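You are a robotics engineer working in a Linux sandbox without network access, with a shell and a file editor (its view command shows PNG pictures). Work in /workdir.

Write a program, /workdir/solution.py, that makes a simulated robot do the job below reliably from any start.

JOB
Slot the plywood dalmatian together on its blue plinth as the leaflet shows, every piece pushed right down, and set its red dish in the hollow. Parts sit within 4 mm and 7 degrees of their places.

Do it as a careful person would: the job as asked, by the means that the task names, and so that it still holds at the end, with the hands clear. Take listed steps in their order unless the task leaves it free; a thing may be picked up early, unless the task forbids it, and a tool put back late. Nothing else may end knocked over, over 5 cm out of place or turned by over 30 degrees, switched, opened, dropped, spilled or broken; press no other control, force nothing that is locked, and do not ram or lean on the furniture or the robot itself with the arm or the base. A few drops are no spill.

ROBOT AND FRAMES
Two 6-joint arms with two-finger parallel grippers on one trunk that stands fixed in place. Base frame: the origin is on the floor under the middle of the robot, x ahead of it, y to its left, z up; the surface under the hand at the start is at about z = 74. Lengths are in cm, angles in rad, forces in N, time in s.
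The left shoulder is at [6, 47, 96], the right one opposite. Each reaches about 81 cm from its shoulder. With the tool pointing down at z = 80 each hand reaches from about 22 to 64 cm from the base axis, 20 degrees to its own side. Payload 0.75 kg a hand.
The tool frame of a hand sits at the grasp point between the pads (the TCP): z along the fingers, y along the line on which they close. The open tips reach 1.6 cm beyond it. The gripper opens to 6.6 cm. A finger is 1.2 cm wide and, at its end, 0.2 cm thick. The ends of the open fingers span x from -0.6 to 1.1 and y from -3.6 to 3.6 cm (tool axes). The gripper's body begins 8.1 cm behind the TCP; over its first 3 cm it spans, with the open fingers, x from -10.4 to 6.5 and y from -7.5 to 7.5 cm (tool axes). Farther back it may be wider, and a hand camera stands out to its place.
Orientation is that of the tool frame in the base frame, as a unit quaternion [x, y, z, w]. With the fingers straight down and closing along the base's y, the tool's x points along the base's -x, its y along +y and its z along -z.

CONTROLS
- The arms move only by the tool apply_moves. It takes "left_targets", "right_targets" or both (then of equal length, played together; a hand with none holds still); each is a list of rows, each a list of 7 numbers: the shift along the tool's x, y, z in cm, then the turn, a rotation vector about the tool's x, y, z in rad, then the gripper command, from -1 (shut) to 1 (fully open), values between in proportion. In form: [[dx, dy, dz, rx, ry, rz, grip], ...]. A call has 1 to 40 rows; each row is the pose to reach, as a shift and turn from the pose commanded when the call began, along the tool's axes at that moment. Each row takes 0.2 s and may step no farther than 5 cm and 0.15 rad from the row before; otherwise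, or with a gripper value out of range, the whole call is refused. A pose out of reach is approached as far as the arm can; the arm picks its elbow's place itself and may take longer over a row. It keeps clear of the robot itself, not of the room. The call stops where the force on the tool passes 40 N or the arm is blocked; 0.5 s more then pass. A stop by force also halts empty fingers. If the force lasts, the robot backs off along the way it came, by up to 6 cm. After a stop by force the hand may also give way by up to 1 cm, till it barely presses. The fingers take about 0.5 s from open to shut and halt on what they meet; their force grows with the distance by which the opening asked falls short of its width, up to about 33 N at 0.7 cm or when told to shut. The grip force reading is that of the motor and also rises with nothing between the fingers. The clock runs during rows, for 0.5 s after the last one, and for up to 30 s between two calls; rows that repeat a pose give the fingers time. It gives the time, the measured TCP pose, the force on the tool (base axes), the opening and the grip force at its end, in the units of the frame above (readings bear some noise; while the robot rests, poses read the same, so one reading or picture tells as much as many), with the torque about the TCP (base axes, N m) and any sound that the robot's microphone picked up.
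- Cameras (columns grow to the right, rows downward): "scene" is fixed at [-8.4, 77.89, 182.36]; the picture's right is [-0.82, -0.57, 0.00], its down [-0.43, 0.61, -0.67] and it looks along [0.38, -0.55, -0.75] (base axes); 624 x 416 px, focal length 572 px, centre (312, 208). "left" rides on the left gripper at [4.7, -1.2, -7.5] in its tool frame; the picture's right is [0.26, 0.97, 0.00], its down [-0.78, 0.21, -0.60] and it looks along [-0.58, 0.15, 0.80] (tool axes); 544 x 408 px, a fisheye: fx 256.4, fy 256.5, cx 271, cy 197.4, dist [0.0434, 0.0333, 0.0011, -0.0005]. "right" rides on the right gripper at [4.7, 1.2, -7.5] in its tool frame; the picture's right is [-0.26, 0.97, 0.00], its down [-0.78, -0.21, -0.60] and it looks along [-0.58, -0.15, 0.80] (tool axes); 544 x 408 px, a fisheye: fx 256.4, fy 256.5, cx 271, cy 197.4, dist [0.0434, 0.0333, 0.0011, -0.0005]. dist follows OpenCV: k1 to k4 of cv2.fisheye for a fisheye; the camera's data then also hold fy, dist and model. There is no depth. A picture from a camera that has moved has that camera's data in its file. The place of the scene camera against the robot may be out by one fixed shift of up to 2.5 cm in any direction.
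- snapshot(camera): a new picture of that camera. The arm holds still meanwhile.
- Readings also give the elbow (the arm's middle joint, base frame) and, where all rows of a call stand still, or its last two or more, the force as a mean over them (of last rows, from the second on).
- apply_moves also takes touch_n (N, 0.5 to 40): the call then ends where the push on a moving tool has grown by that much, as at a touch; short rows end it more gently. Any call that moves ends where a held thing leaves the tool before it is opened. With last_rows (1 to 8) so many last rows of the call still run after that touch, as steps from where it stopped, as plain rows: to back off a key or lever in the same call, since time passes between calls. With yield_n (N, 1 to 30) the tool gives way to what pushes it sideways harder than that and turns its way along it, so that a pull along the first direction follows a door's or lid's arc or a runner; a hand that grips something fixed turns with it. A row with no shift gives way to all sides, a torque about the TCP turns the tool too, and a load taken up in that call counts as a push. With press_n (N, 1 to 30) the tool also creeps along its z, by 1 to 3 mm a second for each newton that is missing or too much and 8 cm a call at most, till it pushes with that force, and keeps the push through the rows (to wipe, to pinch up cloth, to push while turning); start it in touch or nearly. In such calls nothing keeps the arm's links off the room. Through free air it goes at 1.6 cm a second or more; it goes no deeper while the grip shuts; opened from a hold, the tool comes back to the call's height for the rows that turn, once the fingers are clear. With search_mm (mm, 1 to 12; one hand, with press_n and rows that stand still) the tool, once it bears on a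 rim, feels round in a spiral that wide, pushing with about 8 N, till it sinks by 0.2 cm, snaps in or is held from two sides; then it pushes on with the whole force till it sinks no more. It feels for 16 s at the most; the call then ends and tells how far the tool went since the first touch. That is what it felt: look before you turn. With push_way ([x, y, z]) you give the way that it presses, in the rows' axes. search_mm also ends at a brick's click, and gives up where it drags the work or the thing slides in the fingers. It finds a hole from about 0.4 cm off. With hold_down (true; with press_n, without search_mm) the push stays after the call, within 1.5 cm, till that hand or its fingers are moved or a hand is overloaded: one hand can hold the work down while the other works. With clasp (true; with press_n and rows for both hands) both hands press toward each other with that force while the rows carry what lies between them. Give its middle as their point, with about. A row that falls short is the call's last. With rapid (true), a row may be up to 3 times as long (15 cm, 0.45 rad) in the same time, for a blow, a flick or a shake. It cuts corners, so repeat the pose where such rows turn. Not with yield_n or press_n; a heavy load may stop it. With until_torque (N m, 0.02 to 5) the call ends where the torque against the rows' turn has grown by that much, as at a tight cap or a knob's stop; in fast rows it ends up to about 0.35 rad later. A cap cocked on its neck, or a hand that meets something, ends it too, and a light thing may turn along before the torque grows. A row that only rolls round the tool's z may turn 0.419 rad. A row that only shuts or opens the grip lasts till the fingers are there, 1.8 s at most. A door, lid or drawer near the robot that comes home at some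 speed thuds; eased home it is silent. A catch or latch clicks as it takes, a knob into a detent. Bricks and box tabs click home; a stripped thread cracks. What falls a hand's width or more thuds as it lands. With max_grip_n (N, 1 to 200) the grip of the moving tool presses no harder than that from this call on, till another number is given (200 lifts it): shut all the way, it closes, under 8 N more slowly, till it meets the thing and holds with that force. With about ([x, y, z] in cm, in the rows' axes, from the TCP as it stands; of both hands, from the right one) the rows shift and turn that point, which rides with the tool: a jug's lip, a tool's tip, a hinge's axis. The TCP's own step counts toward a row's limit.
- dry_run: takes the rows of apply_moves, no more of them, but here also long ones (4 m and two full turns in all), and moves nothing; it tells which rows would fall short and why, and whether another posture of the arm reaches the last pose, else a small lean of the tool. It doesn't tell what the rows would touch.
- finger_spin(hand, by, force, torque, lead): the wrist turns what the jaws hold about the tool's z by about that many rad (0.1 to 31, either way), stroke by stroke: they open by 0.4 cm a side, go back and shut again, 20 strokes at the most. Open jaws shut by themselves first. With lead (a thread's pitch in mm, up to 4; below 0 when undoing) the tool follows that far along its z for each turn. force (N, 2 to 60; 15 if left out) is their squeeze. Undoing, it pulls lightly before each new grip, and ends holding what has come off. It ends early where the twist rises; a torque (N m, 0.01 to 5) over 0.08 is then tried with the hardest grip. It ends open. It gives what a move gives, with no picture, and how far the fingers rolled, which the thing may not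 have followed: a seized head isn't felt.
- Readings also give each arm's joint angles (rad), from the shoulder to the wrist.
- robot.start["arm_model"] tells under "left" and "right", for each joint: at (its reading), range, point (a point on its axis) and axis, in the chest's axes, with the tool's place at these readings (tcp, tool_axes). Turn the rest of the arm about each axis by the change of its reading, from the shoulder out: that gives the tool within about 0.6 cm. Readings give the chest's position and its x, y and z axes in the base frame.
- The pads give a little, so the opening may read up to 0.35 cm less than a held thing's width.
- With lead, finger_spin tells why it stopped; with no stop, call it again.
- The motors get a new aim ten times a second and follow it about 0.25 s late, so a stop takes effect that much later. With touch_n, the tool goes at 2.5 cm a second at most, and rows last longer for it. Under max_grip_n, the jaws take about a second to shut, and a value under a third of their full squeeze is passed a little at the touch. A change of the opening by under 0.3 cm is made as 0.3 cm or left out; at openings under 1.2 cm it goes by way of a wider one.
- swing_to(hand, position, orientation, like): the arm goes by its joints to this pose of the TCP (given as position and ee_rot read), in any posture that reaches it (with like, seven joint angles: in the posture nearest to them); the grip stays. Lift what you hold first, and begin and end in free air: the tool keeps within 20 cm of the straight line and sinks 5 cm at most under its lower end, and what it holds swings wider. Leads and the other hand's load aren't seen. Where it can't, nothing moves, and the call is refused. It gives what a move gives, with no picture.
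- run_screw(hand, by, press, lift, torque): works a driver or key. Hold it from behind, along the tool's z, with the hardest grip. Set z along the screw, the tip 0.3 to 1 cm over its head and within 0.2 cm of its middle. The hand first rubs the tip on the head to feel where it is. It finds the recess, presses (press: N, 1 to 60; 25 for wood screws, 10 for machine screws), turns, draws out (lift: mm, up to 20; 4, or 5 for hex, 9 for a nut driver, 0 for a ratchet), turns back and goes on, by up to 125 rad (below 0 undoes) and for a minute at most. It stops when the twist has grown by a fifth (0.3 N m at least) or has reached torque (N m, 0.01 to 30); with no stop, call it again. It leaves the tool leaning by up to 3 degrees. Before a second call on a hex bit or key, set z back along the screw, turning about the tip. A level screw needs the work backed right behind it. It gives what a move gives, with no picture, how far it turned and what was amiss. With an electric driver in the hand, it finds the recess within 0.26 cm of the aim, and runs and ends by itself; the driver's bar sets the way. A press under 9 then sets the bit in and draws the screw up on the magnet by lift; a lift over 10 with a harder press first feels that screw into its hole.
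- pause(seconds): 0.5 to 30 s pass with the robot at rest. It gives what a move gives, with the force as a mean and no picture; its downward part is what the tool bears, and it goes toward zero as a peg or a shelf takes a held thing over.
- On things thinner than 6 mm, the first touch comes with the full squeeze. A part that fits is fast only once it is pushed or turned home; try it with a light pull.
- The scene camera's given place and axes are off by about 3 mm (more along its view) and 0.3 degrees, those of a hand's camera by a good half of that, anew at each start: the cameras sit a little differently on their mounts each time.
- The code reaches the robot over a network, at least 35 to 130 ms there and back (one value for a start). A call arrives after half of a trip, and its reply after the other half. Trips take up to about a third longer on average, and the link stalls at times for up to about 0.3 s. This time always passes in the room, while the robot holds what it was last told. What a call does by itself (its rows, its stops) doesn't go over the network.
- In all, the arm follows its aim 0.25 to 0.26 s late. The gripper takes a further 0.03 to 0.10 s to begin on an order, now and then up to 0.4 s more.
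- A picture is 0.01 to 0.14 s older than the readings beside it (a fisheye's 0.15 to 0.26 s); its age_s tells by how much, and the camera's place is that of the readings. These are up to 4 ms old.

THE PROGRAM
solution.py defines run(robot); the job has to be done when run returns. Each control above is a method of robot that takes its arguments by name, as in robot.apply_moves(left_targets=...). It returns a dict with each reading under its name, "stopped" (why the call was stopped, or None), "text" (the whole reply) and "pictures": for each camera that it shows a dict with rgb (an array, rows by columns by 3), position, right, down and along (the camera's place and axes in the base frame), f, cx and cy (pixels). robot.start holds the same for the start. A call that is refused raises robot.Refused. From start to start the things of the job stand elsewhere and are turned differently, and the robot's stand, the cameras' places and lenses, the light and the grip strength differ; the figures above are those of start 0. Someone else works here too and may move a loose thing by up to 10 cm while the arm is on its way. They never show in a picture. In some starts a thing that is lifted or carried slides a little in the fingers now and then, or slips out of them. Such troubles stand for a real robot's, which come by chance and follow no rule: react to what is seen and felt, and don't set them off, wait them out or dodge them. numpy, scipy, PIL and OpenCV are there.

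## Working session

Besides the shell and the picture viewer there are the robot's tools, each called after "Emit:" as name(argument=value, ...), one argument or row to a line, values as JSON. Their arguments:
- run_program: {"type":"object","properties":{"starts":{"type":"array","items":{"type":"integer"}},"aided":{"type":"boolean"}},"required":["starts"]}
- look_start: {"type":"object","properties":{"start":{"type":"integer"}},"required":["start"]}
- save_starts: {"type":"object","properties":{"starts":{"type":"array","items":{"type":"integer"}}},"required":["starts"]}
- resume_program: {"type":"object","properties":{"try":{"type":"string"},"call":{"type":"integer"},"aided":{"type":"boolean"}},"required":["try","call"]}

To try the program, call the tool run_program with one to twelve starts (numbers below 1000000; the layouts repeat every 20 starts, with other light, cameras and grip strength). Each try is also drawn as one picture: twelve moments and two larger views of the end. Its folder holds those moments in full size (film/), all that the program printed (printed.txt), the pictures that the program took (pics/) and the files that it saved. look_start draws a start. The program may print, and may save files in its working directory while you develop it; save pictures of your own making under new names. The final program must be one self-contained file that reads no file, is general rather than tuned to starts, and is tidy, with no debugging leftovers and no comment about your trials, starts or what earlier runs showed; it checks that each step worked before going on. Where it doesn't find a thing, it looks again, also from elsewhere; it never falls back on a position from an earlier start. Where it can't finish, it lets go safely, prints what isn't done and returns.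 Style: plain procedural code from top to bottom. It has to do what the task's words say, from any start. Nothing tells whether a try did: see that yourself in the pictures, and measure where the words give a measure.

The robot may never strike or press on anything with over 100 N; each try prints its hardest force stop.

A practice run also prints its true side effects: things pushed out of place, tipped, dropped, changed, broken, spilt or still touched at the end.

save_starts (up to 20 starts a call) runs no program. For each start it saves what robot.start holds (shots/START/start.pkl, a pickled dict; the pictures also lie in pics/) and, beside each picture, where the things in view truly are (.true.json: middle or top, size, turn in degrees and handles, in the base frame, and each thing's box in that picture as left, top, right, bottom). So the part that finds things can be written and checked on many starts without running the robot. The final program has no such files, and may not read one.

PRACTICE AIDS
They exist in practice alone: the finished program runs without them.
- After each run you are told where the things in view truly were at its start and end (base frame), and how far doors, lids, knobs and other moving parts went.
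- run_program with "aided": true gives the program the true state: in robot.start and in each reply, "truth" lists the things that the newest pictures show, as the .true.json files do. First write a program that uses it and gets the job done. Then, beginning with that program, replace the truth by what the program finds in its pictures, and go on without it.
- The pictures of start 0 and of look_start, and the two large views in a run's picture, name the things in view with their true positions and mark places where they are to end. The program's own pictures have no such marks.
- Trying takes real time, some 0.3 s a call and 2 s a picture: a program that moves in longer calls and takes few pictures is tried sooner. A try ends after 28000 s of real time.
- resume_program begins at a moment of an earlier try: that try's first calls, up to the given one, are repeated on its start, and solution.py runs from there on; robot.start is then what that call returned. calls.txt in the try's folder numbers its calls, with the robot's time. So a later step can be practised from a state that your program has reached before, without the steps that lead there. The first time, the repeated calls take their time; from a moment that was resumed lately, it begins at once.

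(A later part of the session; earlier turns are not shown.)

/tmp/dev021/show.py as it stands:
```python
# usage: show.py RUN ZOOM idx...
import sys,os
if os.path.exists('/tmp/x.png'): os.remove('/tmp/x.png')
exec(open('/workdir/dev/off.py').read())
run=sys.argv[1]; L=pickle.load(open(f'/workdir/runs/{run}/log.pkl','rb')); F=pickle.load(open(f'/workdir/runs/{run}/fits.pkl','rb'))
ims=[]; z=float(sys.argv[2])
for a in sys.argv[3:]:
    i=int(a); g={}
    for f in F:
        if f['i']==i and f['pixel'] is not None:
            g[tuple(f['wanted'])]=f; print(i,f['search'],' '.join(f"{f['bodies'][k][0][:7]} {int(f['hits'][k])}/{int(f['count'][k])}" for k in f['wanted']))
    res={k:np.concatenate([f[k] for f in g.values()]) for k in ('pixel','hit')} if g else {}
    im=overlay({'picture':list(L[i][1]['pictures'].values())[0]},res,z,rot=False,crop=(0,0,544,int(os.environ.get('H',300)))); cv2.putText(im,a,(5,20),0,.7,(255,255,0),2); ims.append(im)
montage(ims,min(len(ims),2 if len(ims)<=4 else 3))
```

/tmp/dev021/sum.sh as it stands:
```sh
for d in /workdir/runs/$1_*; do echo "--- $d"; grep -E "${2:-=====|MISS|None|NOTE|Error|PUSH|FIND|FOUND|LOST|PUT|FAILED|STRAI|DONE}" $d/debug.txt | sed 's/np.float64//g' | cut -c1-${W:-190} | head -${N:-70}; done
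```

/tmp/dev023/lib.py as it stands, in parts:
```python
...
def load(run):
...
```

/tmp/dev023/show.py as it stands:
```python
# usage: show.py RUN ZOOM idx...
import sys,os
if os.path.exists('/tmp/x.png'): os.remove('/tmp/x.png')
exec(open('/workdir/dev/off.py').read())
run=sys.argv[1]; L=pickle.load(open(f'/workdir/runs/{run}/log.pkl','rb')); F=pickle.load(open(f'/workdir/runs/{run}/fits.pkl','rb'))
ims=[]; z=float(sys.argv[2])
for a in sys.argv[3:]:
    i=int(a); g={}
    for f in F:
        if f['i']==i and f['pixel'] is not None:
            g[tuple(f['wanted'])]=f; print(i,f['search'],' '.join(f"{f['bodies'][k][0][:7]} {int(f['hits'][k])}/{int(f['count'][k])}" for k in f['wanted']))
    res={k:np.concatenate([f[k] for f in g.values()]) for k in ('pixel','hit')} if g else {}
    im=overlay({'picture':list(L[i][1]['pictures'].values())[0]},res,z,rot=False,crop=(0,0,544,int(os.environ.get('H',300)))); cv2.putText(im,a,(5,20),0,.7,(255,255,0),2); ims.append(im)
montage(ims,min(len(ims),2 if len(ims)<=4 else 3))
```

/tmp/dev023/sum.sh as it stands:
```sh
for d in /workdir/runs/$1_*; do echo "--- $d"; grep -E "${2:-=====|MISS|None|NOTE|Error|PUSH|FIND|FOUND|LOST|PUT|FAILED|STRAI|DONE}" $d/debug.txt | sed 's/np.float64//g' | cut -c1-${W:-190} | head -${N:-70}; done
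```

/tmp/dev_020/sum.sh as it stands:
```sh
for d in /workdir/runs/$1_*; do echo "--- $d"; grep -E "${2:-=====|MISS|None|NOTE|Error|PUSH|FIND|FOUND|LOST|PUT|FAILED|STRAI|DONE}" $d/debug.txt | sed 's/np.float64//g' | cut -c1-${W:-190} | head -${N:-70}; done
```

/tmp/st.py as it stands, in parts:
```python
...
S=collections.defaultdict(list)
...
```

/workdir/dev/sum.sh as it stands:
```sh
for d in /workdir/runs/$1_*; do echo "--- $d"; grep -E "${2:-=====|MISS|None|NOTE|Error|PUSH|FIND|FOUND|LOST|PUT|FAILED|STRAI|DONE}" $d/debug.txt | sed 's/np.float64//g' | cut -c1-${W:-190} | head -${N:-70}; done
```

```bash
cd /workdir && cat >> /tmp/st.py <<'E'
print()
for k in (7,8,4,5,20,21,23,24):
    for r in S[k]: print(k,r[:3],np.round(r[3:9],1),r[9:])
E
python3 /tmp/st.py | sed -n '/^$/,$p'; H=408 python3 dev/show.py 024_start4 1.3 77 86; cat dev/simpush.py | head -50
```

```text
7 ('021_start0', '124', 'left') [ 4.5  0.1 -1.  -0.4  3.3  4.1] (False, '(-10, -6.5, -90), (4.5)')
7 ('021_start12', '279', 'left') [ 1.5  0.3  0.  -0.5  4.6  5.7] (False, '(-10, 6.5, 90), (1.5)')
7 ('021_start16', '53', 'left') [ 3.   0.7  1.4 -0.4  6.7  7.3] (False, '(-7, -6.5, -90), (3.0)')
7 ('021_start16', '79', 'left') [ 3.   1.   0.9 -0.7  6.1  6.7] (False, '(-4.5, -6.5, -90), (3.0)')
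7 ('021_start16', '118', 'left') [ 7.5  0.4  3.2 -0.6  7.2  7.9] (False, '(-4.5, -6.5, -90), (7.5)')
7 ('021_start6', '99', 'left') [11.8  1.4  3.7 -0.4  7.6  9.9] (False, '(-7, -6.5, -90), (12.0)')
7 ('021_start6', '149', 'left') [ 4.5  0.4  0.9 -0.5  6.2  7.4] (False, '(-10, -6.5, -90), (4.5)')
7 ('021_start7', '75', 'left') [ 6.   0.2  0.5 -0.3  5.9  2.1] (False, '(15, 0, 0), (6.0)')
7 ('022_start10', '60', 'left') [ 1.5  0.6  0.1 -0.1  3.6 -2. ] (False, '(15, 0, 0), (1.5)')
7 ('023_start0', '41', 'left') [ 9.7  0.2 -0.3 -0.4  4.2  4. ] (False, '(-15, 5.2, 180), (9.75)')
7 ('023_start10', '60', 'left') [ 1.5  0.9  0.2 -0.   3.9 -0.7] (False, '(15, 0, 0), (1.5)')
7 ('023_start6', '35', 'left') [ 6.   0.3 -0.5 -0.5  6.3  4.9] (False, '(-15, -2.6, 180), (6.0)')
7 ('023_start7', '77', 'left') [ 7.5  0.2 -0.2 -0.4  4.6 -1. ] (False, '(15, 0, 0), (7.5)')
7 ('024_start4', '123', 'right') [ 3.   0.3 -0.1 -0.2  1.1  6.2] (False, '(-13.3, -6.5, -90), (3.0)')
7 ('024_start4', '167', 'right') [ 1.5  0.1  0.4 -0.1  0.8  5.1] (False, '(-13.3, -6.5, -90), (1.5)')
8 ('021_start12', '33', 'right') [ 7.5  0.2  0.4 -0.6  5.9 10.7] (False, '(0, 6.5, 90), (7.5)')
8 ('021_start12', '139', 'right') [ 3.   0.4  0.1 -0.3  6.  10.6] (False, '(-2, 6.5, 90), (3.0)')
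8 ('021_start13', '142', 'left') [ 6.   0.7 -2.2 -0.7  6.9 18.9] (False, '(-10, 6.5, 90), (6.0)')
8 ('021_start8', '36', 'right') [ 7.5  0.1 -0.9 -0.7  5.4 -0.4] (False, '(-4.5, -6.5, -90), (7.5)')
8 ('022_start9', '75', 'left') [ 3.7  0.3 -0.3 -0.6  6.4 18.5] (False, '(-13.3, 6.5, 90), (3.75)')
8 ('023_start12', '33', 'right') [ 6.   0.4  0.2 -0.4  7.6  8. ] (False, '(0, 6.5, 90), (6.0)')
8 ('023_start12', '129', 'right') [ 3.   0.3  0.6 -0.   3.6 -1.9] (False, '(-4.5, 6.5, 90), (3.0)')
8 ('023_start2', '67', 'right') [ 5.9  0.5 -0.1 -0.4  2.9 11. ] (False, '(13.3, -6.5, -90), (6.0)')
8 ('023_start9', '69', 'left') [  4.5   3.5 -14.8  -0.6   4.7  18.6] (True, '(-13.3, 6.5, 90), (4.5)')
8 ('024_start4', '88', 'left') [  8.1   5.5 -24.1  -0.7   7.1  17.4] (True, '(-13.3, 6.5, 90), (8.25)')
4 ('021_start0', '44', 'right') [10.2  0.6  2.5 -0.8  8.4 16.1] (False, '(13.3, 6.5, 90), (10.5)')
4 ('021_start12', '219', 'left') [ 6.   1.6 -1.4 -0.6  9.7  9.7] (False, '(-15, -5.2, 180), (6.0)')
4 ('021_start6', '63', 'left') [ 7.4  0.9  1.  -0.7  8.8 14.8] (False, '(-10, -6.5, -90), (7.5)')
5 ('021_start13', '106', 'left') [ 8.9  1.3 -5.1 -0.5  9.6 17.7] (False, '(-10, 6.5, 90), (9.0)')
5 ('021_start7', '59', 'right') [ 4.5  0.5 -1.  -0.6  7.2  8.7] (False, '(7, -6.5, -90), (4.5)')
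5 ('021_start8', '51', 'left') [ 4.5  0.1  0.8 -0.3  5.9  9.4] (False, '(15, -2.6, 0), (4.5)')
5 ('022_start4', '95', 'left') [11.6  0.5 -1.9 -0.6  9.6 17.8] (False, '(-13.3, 6.5, 90), (12.0)')
5 ('023_start4', '99', 'left') [11.6  0.5 -1.9 -0.7  9.8 20.4] (False, '(-13.3, 6.5, 90), (12.0)')
5 ('023_start7', '58', 'right') [ 4.5  0.4 -0.3 -0.7  6.9 10.6] (False, '(4.5, -6.5, -90), (4.5)')
5 ('023_start8', '34', 'right') [ 5.2  0.2  2.1 -0.7  5.6  3.4] (False, '(-10, -6.5, -90), (5.25)')
20 ('021_start10', '98', 'left') [ 1.5  1.   0.1 -0.1  4.4  0.4] (False, '(15, 2.6, 0), (1.5)')
20 ('022_start10', '70', 'left') [ 0.8  0.4  0.4  0.   2.3 -2.4] (False, '(15, -2.6, 0), (0.75)')
20 ('022_start4', '109', 'left') [ 3.7  0.3 -1.2 -0.5  6.4  6.8] (False, '(15, 5.2, 0), (3.75)')
20 ('023_start4', '112', 'left') [ 3.7  0.3 -1.2 -0.6  5.4  6.7] (False, '(15, 5.2, 0), (3.75)')
21 ('021_start12', '187', 'right') [ 1.5  1.4 -0.4 -0.3  5.2  4.7] (False, '(0, 6.5, 90), (1.5)')
21 ('021_start12', '199', 'right') [ 3.   1.4  0.8 -0.6  7.8  8.9] (False, '(2, 6.5, 90), (3.0)')
21 ('021_start13', '53', 'left') [ 7.4  0.7 -2.6 -0.9 12.1 16.1] (False, '(-13.3, 6.5, 90), (7.5)')
21 ('023_start2', '114', 'right') [ 8.2  1.4 -6.  -0.7  8.9 12.7] (False, '(7, -6.5, -90), (8.25)')
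21 ('024_start4', '108', 'left') [ 5.9  1.3 -4.6 -0.5  2.6 11.9] (False, '(-13.3, 6.5, 90), (6.0)')
23 ('021_start10', '109', 'left') [ 1.5  0.8  0.3 -0.2  4.7  0.5] (False, '(15, 0, 0), (1.5)')
23 ('021_start12', '122', 'left') [ 4.5  0.5 -0.4 -0.2  5.9  2.6] (False, '(-15, 0, 180), (4.5)')
23 ('021_start12', '173', 'left') [ 3.   0.3 -1.2 -0.2  4.3  8.1] (False, '(-15, -2.6, 180), (3.0)')
23 ('021_start12', '246', 'left') [ 4.5  2.1 -9.9 -1.2  5.   2.1] (False, '(-13.3, 6.5, 90), (4.5)')
23 ('021_start12', '258', 'left') [ 1.5  0.8 -0.7 -0.4  4.3  5.1] (False, '(-4.5, 6.5, 90), (1.5)')
23 ('023_start10', '71', 'left') [ 1.5  0.7  0.3 -0.2  3.4  3. ] (False, '(15, -2.6, 0), (1.5)')
23 ('023_start5', '45', 'left') [ 7.5  0.9 -2.4 -0.8  8.1  5.1] (False, '(15, 2.6, 0), (7.5)')
23 ('023_start6', '73', 'left') [ 1.5  1.3 -1.5 -0.6  6.   6.3] (False, '(-15, -5.2, 180), (1.5)')
23 ('024_start10', '61', 'left') [ 1.5  1.   1.1  0.   4.3 -1. ] (False, '(15, -2.6, 0), (1.5)')
23 ('024_start10', '72', 'left') [ 1.5  0.6  0.8 -0.   3.3 -0.6] (False, '(15, -2.6, 0), (1.5)')
24 ('021_start12', '99', 'right') [ 6.   1.  -1.5 -0.6  8.9  9.9] (False, '(10, 6.5, 90), (6.0)')
24 ('024_start4', '45', 'left') [10.2  0.4 -3.  -0.9 13.1 17. ] (False, '(-13.3, 6.5, 90), (10.5)')
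77 False plinth 71/97
86 True plinth 16/20
86 True plinth 17/20
exec(open('/workdir/dev/off.py').read())
import os; os.chdir('/workdir'); sys.path.insert(0,'/workdir/dev')
from feas import layout
def setup(s):
    for h in HANDS: ARMS[h]={'residue':np.eye(4),'opening':0}
    start_world(); lay=layout(s)
    for b,k in zip(BOARDS,'PLR'): WORLD['x'][BLOCK[b]]=np.array(lay[k])*(1,1,np.pi/180)
    WORLD['known']=set(BOARDS); WORLD['front']=lay['L'][0]-20; WORLD['back']=lay['L'][0]+19.5
if __name__=='__main__':
  rng=np.random.default_rng(0); ims=[]
  for s in map(int,sys.argv[1:]):
    setup(s); t=time.time()
    plan_pushes(list(STEPS)); t1=time.time(); v0=blend(WORLD['x'][None,24:27])@PLAN['before']['dish']
    hand=None; P=WORLD['x'][24:27].copy(); o=[]
    im=np.full((300,400,3),255,np.uint8); px=lambda p:np.round(np.c_[200-(p[:,1]-5)*4,300-(p[:,0]-10)*4]).astype(np.int32)
    def box(T,k,c,w=1): cv2.polylines(im,[px(apply(T,np.c_[SHAPES[k]['outline'],np.zeros(4)]))],True,c,w); cv2.circle(im,tuple(px(apply(T,[(-11,-3,0)]))[0]),2,c,-1)
    for r in RACKS: box(board_pose(r),'rack',(150,100,0),2)
    for x in (WORLD['front'],WORLD['back']): cv2.polylines(im,[px(np.array([(x,-50),(x,60)]))],False,(0,150,0))
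    box(board_pose('plinth'),'plinth',(255,0,0),2); l0=leeway(P[None])[0]; worst=9
    st={}
    for name in STEPS:
      for n in range(30):
        r=next_push(name,hand)
        if r is None: break
        hand,stroke,stance=r; P=WORLD['x'][24:27]; path=stroke_path(P,stroke,stance)
        sl=slide_of(stroke[0],stroke[1]+0.15+0.3*rng.normal())*(1+rng.normal(size=3)*[0,0,.1])+rng.normal(size=3)*[.04,.04,.003]*stroke[1]; WORLD['x'][24:27]=shifted(P,sl); worst=min(worst,leeway(WORLD['x'][None,24:27])[0])
        o.append((f'[{name}]' if n==0 and name!='dish' else '')+f'{hand[0]}{stroke[1]:g}'); box(board_pose('plinth'),'plinth',(180,180,180)); cv2.polylines(im,[px(np.array([apply(T,FINGERTIP) for T in path]))],False,(255,0,255) if hand=='left' else (0,0,0),2)
      B=board_pose('plinth'); w=best_way(name)
      st[name]=w and round(float(min(w['reach'],spare_reach(hand_for(name),B@raised(w['seat']@w['grip'],JOINTS[kind_of(name)][1][0]+1.2)))),1)
      if n: box(B,'plinth',(0,0,255),2)
    cv2.putText(im,str(s),(5,20),0,.7,(0,0,0),2); ims.append(im)
    print(s,f'{t1-t:.0f}+{time.time()-t1:.0f}s',v0.round(),'lee',round(l0,1),round(worst,1),len(o),' '.join(o),WORLD['x'][24:27]*[1,1,57.3],sorted(st.items(),key=lambda i:i[1] or -1)[:3],flush=True)
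  montage(ims,5)
```

```bash
cd /workdir && (time python3 dev/simpush.py 0 1 2 3 4 5 6 7 8 9 > /tmp/sp_a0.txt &  python3 dev/simpush.py 10 11 12 13 14 15 16 17 18 19 > /tmp/sp_a1.txt; wait) 2>&1 | grep real; cat /tmp/sp_a0.txt /tmp/sp_a1.txt | cut -c1-230
```

```text
real	2m45.382s
0 13+3s [115.] lee 3.0 0.7 3 l9.75 l3.75 l1.5 [  35.77   -5.25 -171.32] [('bone', 4.8), ('head', 5.5), ('large rib a', 5.6)]
1 11+3s [108.] lee 1.9 -0.1 4 l8.25 l7.5 l9.75 l4.5 [33.5   0.39 13.59] [('tail', 3.5), ('backbone', 4.6), ('head', 6.0)]
2 14+4s [157.] lee 3.0 1.0 5 l8.25 r6 l9.75 r6.75 [tail]l9 [43.01 -9.62 -1.63] [('backbone', 3.8), ('ears', 5.5), ('tail', 5.6)]
3 11+3s [75.] lee 1.2 1.0 2 r4.5 l9.75 [32.18 -0.12 40.13] [('tail', 4.5), ('ears', 8.8), ('backbone', 8.9)]
4 15+3s [139.] lee 2.2 0.4 5 l9 l3 l10.5 l4.5 l1.5 [35.27 -2.94  9.18] [('backbone', 3.3), ('head', 4.9), ('tail', 5.3)]
5 14+3s [75.] lee 3.8 1.3 2 l2.25 l8.25 [36.59 -3.81 21.38] [('tail', 5.2), ('backbone', 5.5), ('rump', 6.5)]
6 14+3s [113.] lee 4.4 0.7 3 l6 l4.5 l2.25 [  35.39   -4.24 -173.26] [('head', 4.9), ('bone', 5.2), ('front legs', 5.6)]
7 15+3s [88.] lee 2.3 0.4 4 l8.25 r4.5 l7.5 l1.5 [36.26 -4.16 28.88] [('tail', 5.7), ('backbone', 6.1), ('ears', 6.2)]
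8 12+3s [87.] lee 3.2 1.0 3 l8.25 l3.75 l4.5 [27.9   2.91 69.06] [('tail', 3.7), ('backbone', 5.0), ('head', 5.6)]
9 12+3s [88.] lee 1.6 1.1 3 r4.5 l9 l5.25 [32.36 -0.94 -5.17] [('tail', 5.2), ('rump', 5.5), ('backbone', 5.6)]
10 12+3s [136.] lee 3.4 -0.5 4 r4.5 l8.25 l9 l1.5 [34.47  0.43 10.39] [('tail', 3.0), ('backbone', 3.6), ('head', 5.1)]
11 13+3s [179.] lee 2.2 -0.6 5 l9.75 r3.75 l6.75 l1.5 l2.25 [  34.86    2.69 -178.13] [('dish', 3.4), ('head', 4.8), ('ears', 5.4)]
12 14+5s [361.] lee 3.2 0.2 12 r5.25 r3 r3 l4.5 l4.5 r1.5 l3.75 l3 [front legs]r5.25 [collar]l10.5 [rump]r7.5 [tail]l9.75 [ 38.15  -8.29 -90.58] [('backbone', 1.3), ('rump', 3.1), ('hind legs', 3.5)]
13 13+3s [89.] lee 2.8 1.1 4 l9.75 l2.25 l7.5 l12 [33.09 -0.73  4.65] [('tail', 4.6), ('backbone', 6.5), ('rump', 7.4)]
14 13+3s [91.] lee 4.2 1.1 3 r2.25 l9 l6 [36.45 -2.85 25.46] [('backbone', 4.4), ('tail', 4.5), ('head', 6.9)]
15 11+3s [149.] lee 2.8 0.6 4 l9.75 l3.75 l11.25 l3 [32.16  3.35 10.55] [('tail', 1.6), ('backbone', 4.2), ('head', 5.8)]
16 15+4s [175.] lee 3.6 0.9 7 r6 l3.75 r5.25 l6.75 l4.5 r8.25 l0.75 [36.14 -0.12 69.85] [('tail', 2.5), ('backbone', 4.9), ('ears', 5.1)]
17 14+4s [224.] lee 2.4 0.8 8 r8.25 l3 l8.25 l1.5 l3 l0.75 l2.25 l3 [  39.98   -1.37 -178.48] [('dish', 3.4), ('bone', 3.8), ('front legs', 5.0)]
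18 11+3s [87.] lee 2.1 1.2 4 l5.25 l6 l12 l2.25 [33.79 -0.06  6.74] [('tail', 3.7), ('backbone', 6.2), ('rump', 7.9)]
19 13+3s [249.] lee 2.2 0.5 6 r3 l8.25 l0.75 l3 l2.25 [tail]l0.75 [40.68 -1.36  0.06] [('backbone', 0.7), ('tail', 1.0), ('head', 2.8)]
```

Emit:
run_program(
  starts=[3,9,10],
  aided=true,
)

```text
start 3: the program ran to its end; ended at 991 s after 417 calls; force stops 0; side effects: none; picture: runs/025_start3/film.png
truly, at the start (base frame, cm): blue dog plinth middle [41.6, 0.6, 75.4], turned 2.0 degrees; hind legs middle [46.8, 38.7, 80.7], turned -90.0 degrees; front legs middle [46.8, 30.5, 80.7], turned -90.0 degrees; rump middle [46.8, 23.3, 77.9], turned -90.0 degrees; large rib middle [39.3, 38.7, 78.2], turned -90.0 degrees; small rib middle [39.3, 30.7, 77.4], turned -90.0 degrees; large rib middle [39.3, 23.5, 78.2], turned -90.0 degrees; black ears middle [31.8, 38.7, 77.3], turned -90.0 degrees; large rib middle [31.8, 30.5, 78.2], turned -90.0 degrees; small rib middle [31.8, 23.3, 77.4], turned -90.0 degrees; backbone middle [47.2, -29.6, 78.4], turned -94.0 degrees; dog head middle [40.2, -22.9, 78.5], turned -94.0 degrees; dog tail middle [39.6, -31.2, 78.5], turned -94.0 degrees; red collar middle [39.1, -37.5, 77.7], turned -94.0 degrees; plywood bone middle [32.8, -22.3, 76.7], turned -94.0 degrees; toy dog dish middle [32.8, -33.5, 76.4], turned -94.0 degrees
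truly, at the end (base frame, cm): blue dog plinth middle [33.5, -0.4, 75.4], turned 34.0 degrees; hind legs middle [46.8, 38.7, 80.7], turned -90.0 degrees; front legs middle [46.8, 30.5, 80.7], turned -90.0 degrees; rump middle [46.8, 23.3, 77.9], turned -90.0 degrees; large rib middle [39.3, 38.7, 78.2], turned -90.0 degrees; small rib middle [39.3, 30.7, 77.4], turned -90.0 degrees; large rib middle [39.3, 23.5, 78.2], turned -90.0 degrees; black ears middle [31.8, 38.7, 77.3], turned -90.0 degrees; large rib middle [31.8, 30.5, 78.2], turned -90.0 degrees; small rib middle [31.8, 23.3, 77.4], turned -90.0 degrees; backbone middle [47.2, -29.6, 78.4], turned -94.0 degrees; dog head middle [40.2, -22.9, 78.5], turned -94.0 degrees; dog tail middle [39.6, -31.2, 78.5], turned -94.0 degrees; red collar middle [39.1, -37.5, 77.7], turned -94.0 degrees; plywood bone middle [32.8, -22.3, 76.7], turned -94.0 degrees; toy dog dish middle [22.0, -22.3, 75.2], turned 89.0 degrees

start 9: the program ran to its end; ended at 629 s after 282 calls; force stops 0; side effects: none; picture: runs/025_start9/film.png
truly, at the start (base frame, cm): blue dog plinth middle [35.9, 9.0, 75.4], turned -79.0 degrees; hind legs middle [46.8, 48.7, 80.7], turned -90.0 degrees; front legs middle [46.8, 40.5, 80.7], turned -90.0 degrees; rump middle [46.8, 33.3, 77.9], turned -90.0 degrees; large rib middle [39.3, 48.6, 78.2], turned -90.0 degrees; small rib middle [39.3, 40.7, 77.4], turned -90.0 degrees; large rib middle [39.3, 33.4, 78.2], turned -90.0 degrees; black ears middle [31.8, 48.7, 77.3], turned -90.0 degrees; large rib middle [31.8, 40.4, 78.2], turned -90.0 degrees; small rib middle [31.8, 33.3, 77.4], turned -90.0 degrees; backbone middle [49.2, -22.4, 78.4], turned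 -96.0 degrees; dog head middle [42.4, -15.5, 78.5], turned -96.0 degrees; dog tail middle [41.5, -23.8, 78.5], turned -96.0 degrees; red collar middle [40.9, -30.0, 77.7], turned -96.0 degrees; plywood bone middle [34.9, -14.7, 76.7], turned -96.0 degrees; toy dog dish middle [34.7, -26.0, 76.4], turned -96.0 degrees
truly, at the end (base frame, cm): blue dog plinth middle [33.1, -0.4, 75.4], turned -3.0 degrees; hind legs middle [46.8, 48.7, 80.7], turned -90.0 degrees; front legs middle [46.8, 40.5, 80.7], turned -90.0 degrees; rump middle [46.8, 33.3, 77.9], turned -90.0 degrees; large rib middle [39.3, 48.6, 78.2], turned -90.0 degrees; small rib middle [39.3, 40.7, 77.4], turned -90.0 degrees; large rib middle [39.3, 33.4, 78.2], turned -90.0 degrees; black ears middle [31.8, 48.7, 77.3], turned -90.0 degrees; large rib middle [31.8, 40.4, 78.2], turned -90.0 degrees; small rib middle [31.8, 33.3, 77.4], turned -90.0 degrees; backbone middle [49.2, -22.4, 78.4], turned -96.0 degrees; dog head middle [42.4, -15.5, 78.5], turned -96.0 degrees; dog tail middle [41.5, -23.8, 78.5], turned -96.0 degrees; red collar middle [40.9, -30.0, 77.7], turned -96.0 degrees; plywood bone middle [34.9, -14.7, 76.7], turned -96.0 degrees; toy dog dish middle [29.8, -15.6, 76.5], turned 62.0 degrees

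start 10: the program ran to its end; ended at 418 s after 192 calls; force stops 0; side effects: ply bowl on the floor; picture: runs/025_start10/film.png
truly, at the start (base frame, cm): blue dog plinth middle [43.4, 5.7, 75.4], turned -15.0 degrees; hind legs middle [51.8, 48.7, 80.7], turned -90.0 degrees; front legs middle [51.8, 40.5, 80.7], turned -90.0 degrees; rump middle [51.8, 33.3, 77.9], turned -90.0 degrees; large rib middle [44.3, 48.6, 78.2], turned -90.0 degrees; small rib middle [44.3, 40.7, 77.4], turned -90.0 degrees; large rib middle [44.3, 33.4, 78.2], turned -90.0 degrees; black ears middle [36.8, 48.7, 77.3], turned -90.0 degrees; large rib middle [36.8, 40.4, 78.2], turned -90.0 degrees; small rib middle [36.8, 33.3, 77.4], turned -90.0 degrees; backbone middle [51.8, -19.5, 78.4], turned -90.0 degrees; dog head middle [44.3, -13.3, 78.5], turned -90.0 degrees; dog tail middle [44.3, -21.7, 78.5], turned -90.0 degrees; red collar middle [44.3, -27.9, 77.7], turned -90.0 degrees; plywood bone middle [36.8, -13.3, 76.7], turned -90.0 degrees; toy dog dish middle [37.7, -24.5, 76.4], turned -90.0 degrees
truly, at the end (base frame, cm): blue dog plinth middle [36.5, 0.5, 75.4], turned 10.0 degrees; hind legs middle [51.8, 48.7, 80.7], turned -90.0 degrees; front legs middle [51.8, 40.5, 80.7], turned -90.0 degrees; rump middle [51.8, 33.3, 77.9], turned -90.0 degrees; large rib middle [44.3, 48.6, 78.2], turned -90.0 degrees; small rib middle [44.3, 40.7, 77.4], turned -90.0 degrees; large rib middle [44.3, 33.4, 78.2], turned -90.0 degrees; black ears middle [36.8, 48.7, 77.3], turned -90.0 degrees; large rib middle [36.8, 40.4, 78.2], turned -90.0 degrees; small rib middle [36.8, 33.3, 77.4], turned -90.0 degrees; backbone middle [51.8, -19.5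, 78.4], turned -90.0 degrees; dog head middle [44.3, -13.4, 78.5], turned -90.0 degrees; dog tail middle [44.3, -21.8, 78.5], turned -90.0 degrees; red collar middle [44.4, -28.0, 77.7], turned -90.0 degrees; plywood bone middle [36.8, -13.4, 76.7], turned -90.0 degrees; backbone holder middle [43.5, -19.6, 75.2], turned -90.0 degrees
```

```bash
cd /workdir && N=60 W=230 sh dev/sum.sh 025 "=====|NOTE|Error|NO DISH|DROPPED|advance|GAVE|FIND|NO GRASP|LOST|MISS|TIGHT"
```

```text
--- /workdir/runs/025_start10
===== dish (30, 23.0, array([-0.08, -0.43,  2.  ])) 167.10 82
##### DROPPED 0 0.23 93 [('toy dog dish', [28.5, -9.3, 76.5], 37.0, 50)]
LOST dish 93 [29.11 -9.75 85.2 ]
advance True None False None None 93 [('toy dog dish', [28.5, -9.3, 76.5], 37.0, 50)]
  AMISS dish #94 0.01 158.80
  AMISS dish #96 0.02 160.20
  AMISS dish #98 0.03 147.80
  AMISS dish #100 0.02 160.00
advance True table False [28.67 -8.95 76.29] [-0.29  0.28] 106 [('toy dog dish', [28.5, -9.3, 76.5], 37.0, 50)]
===== dish (30, 12.6, array([-0.44,  0.  ,  2.  ])) 230.00 106
advance True right False [28.81 -9.44 78.44] [ 0.13 -0.74] 116 [('toy dog dish', [28.6, -9.5, 78.7], 33.0, 49)]
advance True plinth False [26.12 -4.55 77.4 ] [0. 0.] 130 [('toy dog dish', [26.1, -4.5, 77.4], -123.0, 0)]
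advance True plinth True [26.1  -4.55 77.4 ] [0. 0.] 131 [('toy dog dish', [26.1, -4.5, 77.4], -123.0, 0)]
##### DROPPED 1 0.51 142 [('toy dog dish', [18.7, -113.9, 1.2], 72.0, 0)]
LOST dish 142 [ 31.89 -14.79  83.96]
advance True None False None None 142 [('toy dog dish', [18.7, -113.9, 1.2], 72.0, 0)]
  AMISS dish #143 0.01 159.60
  AMISS dish #145 0.03 160.20
  AMISS dish #147 0.04 143.60
  AMISS dish #149 0.03 160.00
advance False None False None None 184 []
GAVE UP
--- /workdir/runs/025_start3
FIND plinth [32.58  0.26 34.36]
===== dish (20, 22.9, array([0.02, 0.14, 2.05])) 130.50 58
##### DROPPED 0 0.21 71 [('toy dog dish', [27.6, -14.5, 76.4], -96.0, 48)]
LOST dish 71 [ 27.21 -15.02  84.92]
advance True None False None None 71 [('toy dog dish', [27.6, -14.5, 76.4], -96.0, 48)]
  AMISS dish #72 0.03 161.40
  AMISS dish #74 0.03 147.12
  AMISS dish #76 0.03 148.00
  AMISS dish #78 0.02 159.96
advance True table False [ 27.11 -14.56  76.03] [-0.18  0.24] 84 [('toy dog dish', [27.6, -14.5, 76.4], -96.0, 48)]
===== dish (30, 16.8, array([-0.41, -0.15,  2.  ])) 193.20 84
advance True right False [ 26.62 -15.23  78.8 ] [ 0.41 -0.59] 93 [('toy dog dish', [27.0, -15.1, 78.9], -94.0, 46)]
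MISS 0.51
advance True plinth False [25.61 -9.6  77.4 ] [0. 0.] 116 [('toy dog dish', [26.2, -9.3, 77.4], 115.0, 0)]
advance True plinth True [25.61 -9.61 77.4 ] [0. 0.] 117 [('toy dog dish', [26.2, -9.3, 77.4], 115.0, 0)]
##### DROPPED 1 0.51 127 [('toy dog dish', [22.0, -22.3, 75.2], 89.0, 180)]
LOST dish 127 [ 29.28 -22.19  84.98]
advance True None False None None 127 [('toy dog dish', [22.0, -22.3, 75.2], 89.0, 180)]
  AMISS dish #128 0.01 162.20
  AMISS dish #130 0.02 158.00
  AMISS dish #132 0.01 142.00
  AMISS dish #134 0.04 162.20
advance True table False [ 21.33 -21.33  76.23] [ 0.14 -0.15] 157 [('toy dog dish', [22.0, -22.3, 75.2], 89.0, 180)]
===== dish (30, 9.9, array([0.22, 0.38, 2.  ])) 351.20 157
advance True None False None None 167 [('toy dog dish', [22.0, -22.3, 75.2], 89.0, 180)]
  AMISS dish #168 0.04 160.00
  AMISS dish #170 0.05 159.60
  AMISS dish #172 0.03 160.60
  AMISS dish #174 0.04 159.60
advance True table False [ 21.28 -21.35  76.22] [-0.07 -0.16] 197 [('toy dog dish', [22.0, -22.3, 75.2], 89.0, 180)]
===== dish (30, 6.5, array([-0.22,  0.38,  2.  ])) 459.20 197
advance True None False None None 207 [('toy dog dish', [22.0, -22.3, 75.2], 89.0, 180)]
  AMISS dish #208 0.04 162.20
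  AMISS dish #210 0.03 158.60
  AMISS dish #212 0.02 158.60
  AMISS dish #214 0.03 162.20
advance True table False [ 21.35 -21.47  76.26] [ 0.19 -0.19] 237 [('toy dog dish', [22.0, -22.3, 75.2], 89.0, 180)]
===== dish (20, 8.5, array([0.07, 0.12, 2.05])) 565.50 237
advance True None False None None 247 [('toy dog dish', [22.0, -22.3, 75.2], 89.0, 180)]
  AMISS dish #248 0.02 158.80
  AMISS dish #250 0.02 143.60
  AMISS dish #252 0.02 153.60
  AMISS dish #254 0.02 160.80
advance True table False [ 21.34 -21.47  76.22] [ 0.17 -0.17] 277 [('toy dog dish', [22.0, -22.3, 75.2], 89.0, 180)]
===== dish (20, 8.3, array([0.07, 0.12, 2.05])) 673.10 277
advance True None False None None 287 [('toy dog dish', [22.0, -22.3, 75.2], 89.0, 180)]
  AMISS dish #288 0.04 160.80
  AMISS dish #290 0.03 145.12
  AMISS dish #292 0.02 159.20
  AMISS dish #294 0.04 162.00
advance True table False [ 21.27 -21.37  76.21] [-0.08 -0.16] 317 [('toy dog dish', [22.0, -22.3, 75.2], 89.0, 180)]
===== dish (30, 6.2, array([-0.22,  0.38,  2.  ])) 779.00 317
advance True None False None None 327 [('toy dog dish', [22.0, -22.3, 75.2], 89.0, 180)]
  AMISS dish #328 0.03 159.60
  AMISS dish #330 0.02 158.40
  AMISS dish #332 0.04 158.00
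  AMISS dish #334 0.02 162.20
advance True table False [ 21.37 -18.92  78.53] [ 0.16 -0.25] 357 [('toy dog dish', [22.0, -22.3, 75.2], 89.0, 180)]
===== dish (30, 4.7, array([0.33, 0.28, 2.  ])) 884.60 357
advance True None False None None 367 [('toy dog dish', [22.0, -22.3, 75.2], 89.0, 180)]
--- /workdir/runs/025_start9
===== dish (20, 18.6, array([0.02, 0.14, 2.05])) 189.60 85
##### DROPPED 0 0.90 97 [('toy dog dish', [33.3, -23.9, 77.6], -83.0, 0)]
LOST dish 97 [ 33.61 -24.07  84.78]
advance True None False None None 97 [('toy dog dish', [33.3, -23.9, 77.6], -83.0, 0)]
  AMISS dish #98 0.03 140.40
  AMISS dish #100 0.03 148.20
FIND plinth [ 34.24  -0.45 357.3 ]
  AMISS dish #107 0.06 140.40
advance True table False [ 33.28 -23.9   77.78] [ 0.01 -0.  ] 111 [('toy dog dish', [33.3, -23.9, 77.6], -83.0, 0)]
===== dish (20, 18.2, array([0.02, 0.14, 2.05])) 258.30 111
advance True right False [ 32.68 -24.21  80.14] [ 0.   -0.01] 118 [('toy dog dish', [33.0, -24.0, 80.0], -84.0, 0)]
advance True plinth False [22.91 -3.16 77.4 ] [0. 0.] 130 [('toy dog dish', [23.0, -2.9, 77.4], -167.0, 0)]
advance True plinth True [22.91 -3.16 77.4 ] [0. 0.] 131 [('toy dog dish', [23.0, -2.9, 77.4], -167.0, 0)]
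##### DROPPED 1 0.87 140 [('toy dog dish', [32.9, -22.8, 77.6], -165.0, 0)]
LOST dish 140 [ 33.01 -23.06  83.42]
advance True None False None None 140 [('toy dog dish', [32.9, -22.8, 77.6], -165.0, 0)]
  AMISS dish #141 0.03 140.76
  AMISS dish #143 0.02 143.20
FIND plinth [ 34.14  -0.34 357.15]
  AMISS dish #150 0.04 141.80
advance True table False [ 32.92 -22.75  77.71] [ 0. -0.] 154 [('toy dog dish', [32.9, -22.8, 77.6], -165.0, 0)]
===== dish (20, 17.7, array([0.02, 0.14, 2.05])) 361.50 154
advance True right False [ 32.34 -22.88  80.19] [ 0.01 -0.01] 161 [('toy dog dish', [32.7, -22.7, 80.0], -166.0, 0)]
advance True plinth False [22.82 -3.05 77.4 ] [0. 0.] 175 [('toy dog dish', [23.0, -2.9, 77.4], 110.0, 0)]
advance True plinth True [22.82 -3.05 77.4 ] [0. 0.] 176 [('toy dog dish', [23.0, -2.9, 77.4], 110.0, 0)]
##### DROPPED 2 0.78 185 [('toy dog dish', [32.2, -21.0, 77.6], 109.0, 0)]
LOST dish 185 [ 32.01 -21.27  84.72]
advance True None False None None 185 [('toy dog dish', [32.2, -21.0, 77.6], 109.0, 0)]
  AMISS dish #186 0.04 142.96
  AMISS dish #188 0.05 138.20
FIND plinth [ 34.15  -0.31 357.07]
  AMISS dish #195 0.06 140.80
advance True table False [ 32.12 -21.04  77.89] [-0.01  0.03] 199 [('toy dog dish', [32.2, -21.0, 77.6], 109.0, 0)]
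===== dish (20, 18.1, array([-0.02,  0.14,  2.05])) 470.70 199
advance True right False [ 31.67 -21.2   80.19] [-0.01  0.01] 207 [('toy dog dish', [32.0, -20.9, 80.1], 109.0, 0)]
advance True plinth False [22.81 -3.   77.4 ] [0. 0.] 221 [('toy dog dish', [23.0, -2.8, 77.4], 6.0, 0)]
advance True plinth True [22.81 -2.99 77.4 ] [0. 0.] 222 [('toy dog dish', [23.0, -2.8, 77.4], 6.0, 0)]
##### DROPPED 3 0.65 231 [('toy dog dish', [29.8, -15.6, 76.5], 62.0, 61)]
LOST dish 231 [ 30.35 -17.98  84.79]
advance True None False None None 231 [('toy dog dish', [29.8, -15.6, 76.5], 62.0, 61)]
  AMISS dish #232 0.05 141.56
  AMISS dish #234 0.06 133.20
FIND plinth [ 34.16  -0.2  356.84]
  AMISS dish #242 0.04 139.56
advance True table False [ 29.71 -15.76  75.93] [-0.87  0.09] 248 [('toy dog dish', [29.8, -15.6, 76.5], 62.0, 61)]
===== dish None 627.70 261
advance False table False [ 29.71 -15.76  75.93] [-0.87  0.09] 261 [('toy dog dish', [29.8, -15.6, 76.5], 62.0, 61)]
GAVE UP
```

```bash
cd /workdir && python3 - <<'E'
import pickle,numpy as np
for d,a,b in (('020_start0',264,269),('020_start0',278,283),('022_start10',189,194),('025_start9',112,131)):
    L=pickle.load(open(f'/workdir/runs/{d}/log.pkl','rb'))
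    for k in range(a,b):
        r=L[k][1]
        if L[k][0]!='apply_moves': continue
        t=[x for x in r['truth'] if 'dish' in x['name']]
        print(d,k,r['clock'],r['right_position'],r['right_gripper_width'],r['right_grasp_force'],t and (t[0]['centre'],t[0]['tilt']),t and round(r['right_position'][2]-t[0]['centre'][2],2),(r['stopped'] or '')[:60],[l for l in r['text'].split('\n') if 'sound' in l or 'thud' in l])
E
grep -n "max_grip_n" runs/020_start0/solution.py runs/022_start10/solution.py; grep -n "leaning((0, 0, 0" runs/020_start0/solution.py runs/022_start10/solution.py
```

```text
020_start0 264 551.4 [38.04, -30.82, 78.26] 6.59 0.2 ([38.6, -30.9, 76.4], 0) 1.86  []
020_start0 265 553.6 [38.04, -30.93, 78.28] 4.26 12.5 ([38.5, -31.0, 76.4], 0) 1.88  []
020_start0 266 555.8 [37.83, -31.34, 80.35] 4.22 16.1 ([38.3, -31.4, 78.5], 3) 1.85  []
020_start0 268 557.9 [37.52, -31.71, 84.53] 1.92 0.2 ([38.6, -30.9, 76.4], 0) 8.13 stopped in row 4 (right hand): the held thing left the tool; []
020_start0 278 579.6 [38.04, -31.06, 78.26] 6.56 0.0 ([38.6, -30.9, 76.4], 0) 1.86  []
020_start0 279 581.8 [38.28, -30.96, 78.25] 4.16 12.4 ([38.6, -30.9, 76.5], 2) 1.75  []
020_start0 280 583.9 [38.32, -31.08, 80.78] 4.16 16.0 ([38.6, -31.1, 79.0], 2) 1.78  []
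020_start0 282 588.2 [35.72, -17.87, 84.69] 1.73 0.1 ([36.4, -21.5, 78.6], 31) 6.09 stopped in row 15 (right hand): the held thing left the tool []
022_start10 189 401.2 [37.55, -25.67, 78.14] 6.59 0.1 ([37.8, -24.8, 76.4], 0) 1.74  []
022_start10 190 402.8 [37.72, -25.77, 78.16] 4.13 20.0 ([37.8, -24.9, 76.4], 1) 1.76  []
022_start10 191 404.7 [37.52, -25.88, 80.41] 4.13 19.1 ([37.7, -25.0, 78.7], 1) 1.71  []
022_start10 193 413.0 [27.98, -8.75, 85.05] 0.0 10.5 ([26.9, -12.7, 75.2], 0) 9.85 stopped in row 32 (right hand): the held thing left the tool []
025_start9 113 272.3 [32.88, -24.19, 80.82] 6.61 0.1 ([33.3, -23.9, 77.6], 0) 3.22  []
025_start9 114 273.7 [33.02, -24.18, 78.99] 6.61 0.0 ([33.3, -23.9, 77.6], 0) 1.39  []
025_start9 115 275.3 [33.0, -24.27, 78.84] 4.41 18.0 ([33.1, -23.9, 77.6], 0) 1.24  []
025_start9 116 277.5 [32.85, -24.38, 81.19] 4.41 18.1 ([33.0, -24.0, 80.0], 0) 1.19  []
025_start9 118 286.7 [24.87, -6.36, 82.91] 4.41 17.3 ([25.1, -7.1, 81.9], 16) 1.01  []
025_start9 119 289.3 [22.75, -3.15, 81.19] 4.41 17.6 ([23.2, -3.2, 80.1], 0) 1.09  []
025_start9 121 291.9 [22.62, -3.02, 79.5] 4.41 17.8 ([23.0, -3.0, 78.4], 1) 1.1  []
025_start9 123 293.7 [22.62, -3.01, 78.96] 4.41 17.5 ([23.0, -3.0, 77.9], 1) 1.06  []
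025_start9 124 294.9 [22.57, -3.04, 78.53] 4.41 18.3 ([23.0, -3.0, 77.4], 1) 1.13  []
025_start9 125 296.3 [22.58, -3.02, 78.48] 4.44 17.5 ([23.0, -3.0, 77.4], 0) 1.08  []
025_start9 127 297.7 [22.56, -2.96, 78.5] 4.44 18.0 ([23.0, -3.0, 77.4], 0) 1.1  []
025_start9 128 298.8 [22.51, -2.97, 78.46] 5.83 0.3 ([23.0, -2.9, 77.4], 0) 1.06  []
025_start9 129 300.9 [22.46, -3.13, 81.09] 5.83 0.0 ([23.0, -2.9, 77.4], 0) 3.69  []
runs/020_start0/solution.py:1585:        set_grip(robot, hand, 0, max_grip_n=15 if name == 'dish' else 200)
runs/022_start10/solution.py:1705:        set_grip(robot, hand, 0, max_grip_n=20 if name == 'dish' else 200)
runs/020_start0/solution.py:1126:        tools = [(leaning((0, 0, 0.35), bearing, tilt), tilt) for bearing in range(0, 360, 20) for tilt in (10, 20, 30)]
runs/020_start0/solution.py:1201:    T = leaning((0, 0, 0), bearing_of((out, along)), np.degrees(np.arctan(np.hypot(out, along))))
runs/022_start10/solution.py:1163:        tools = [(leaning((0, 0, 0.3), bearing, tilt), tilt) for bearing in range(0, 360, 20) for tilt in (10, 20, 30)]
runs/022_start10/solution.py:1241:    T = leaning((0, 0, 0), bearing_of((out, along)), np.degrees(np.arctan(np.hypot(out, along))))
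```

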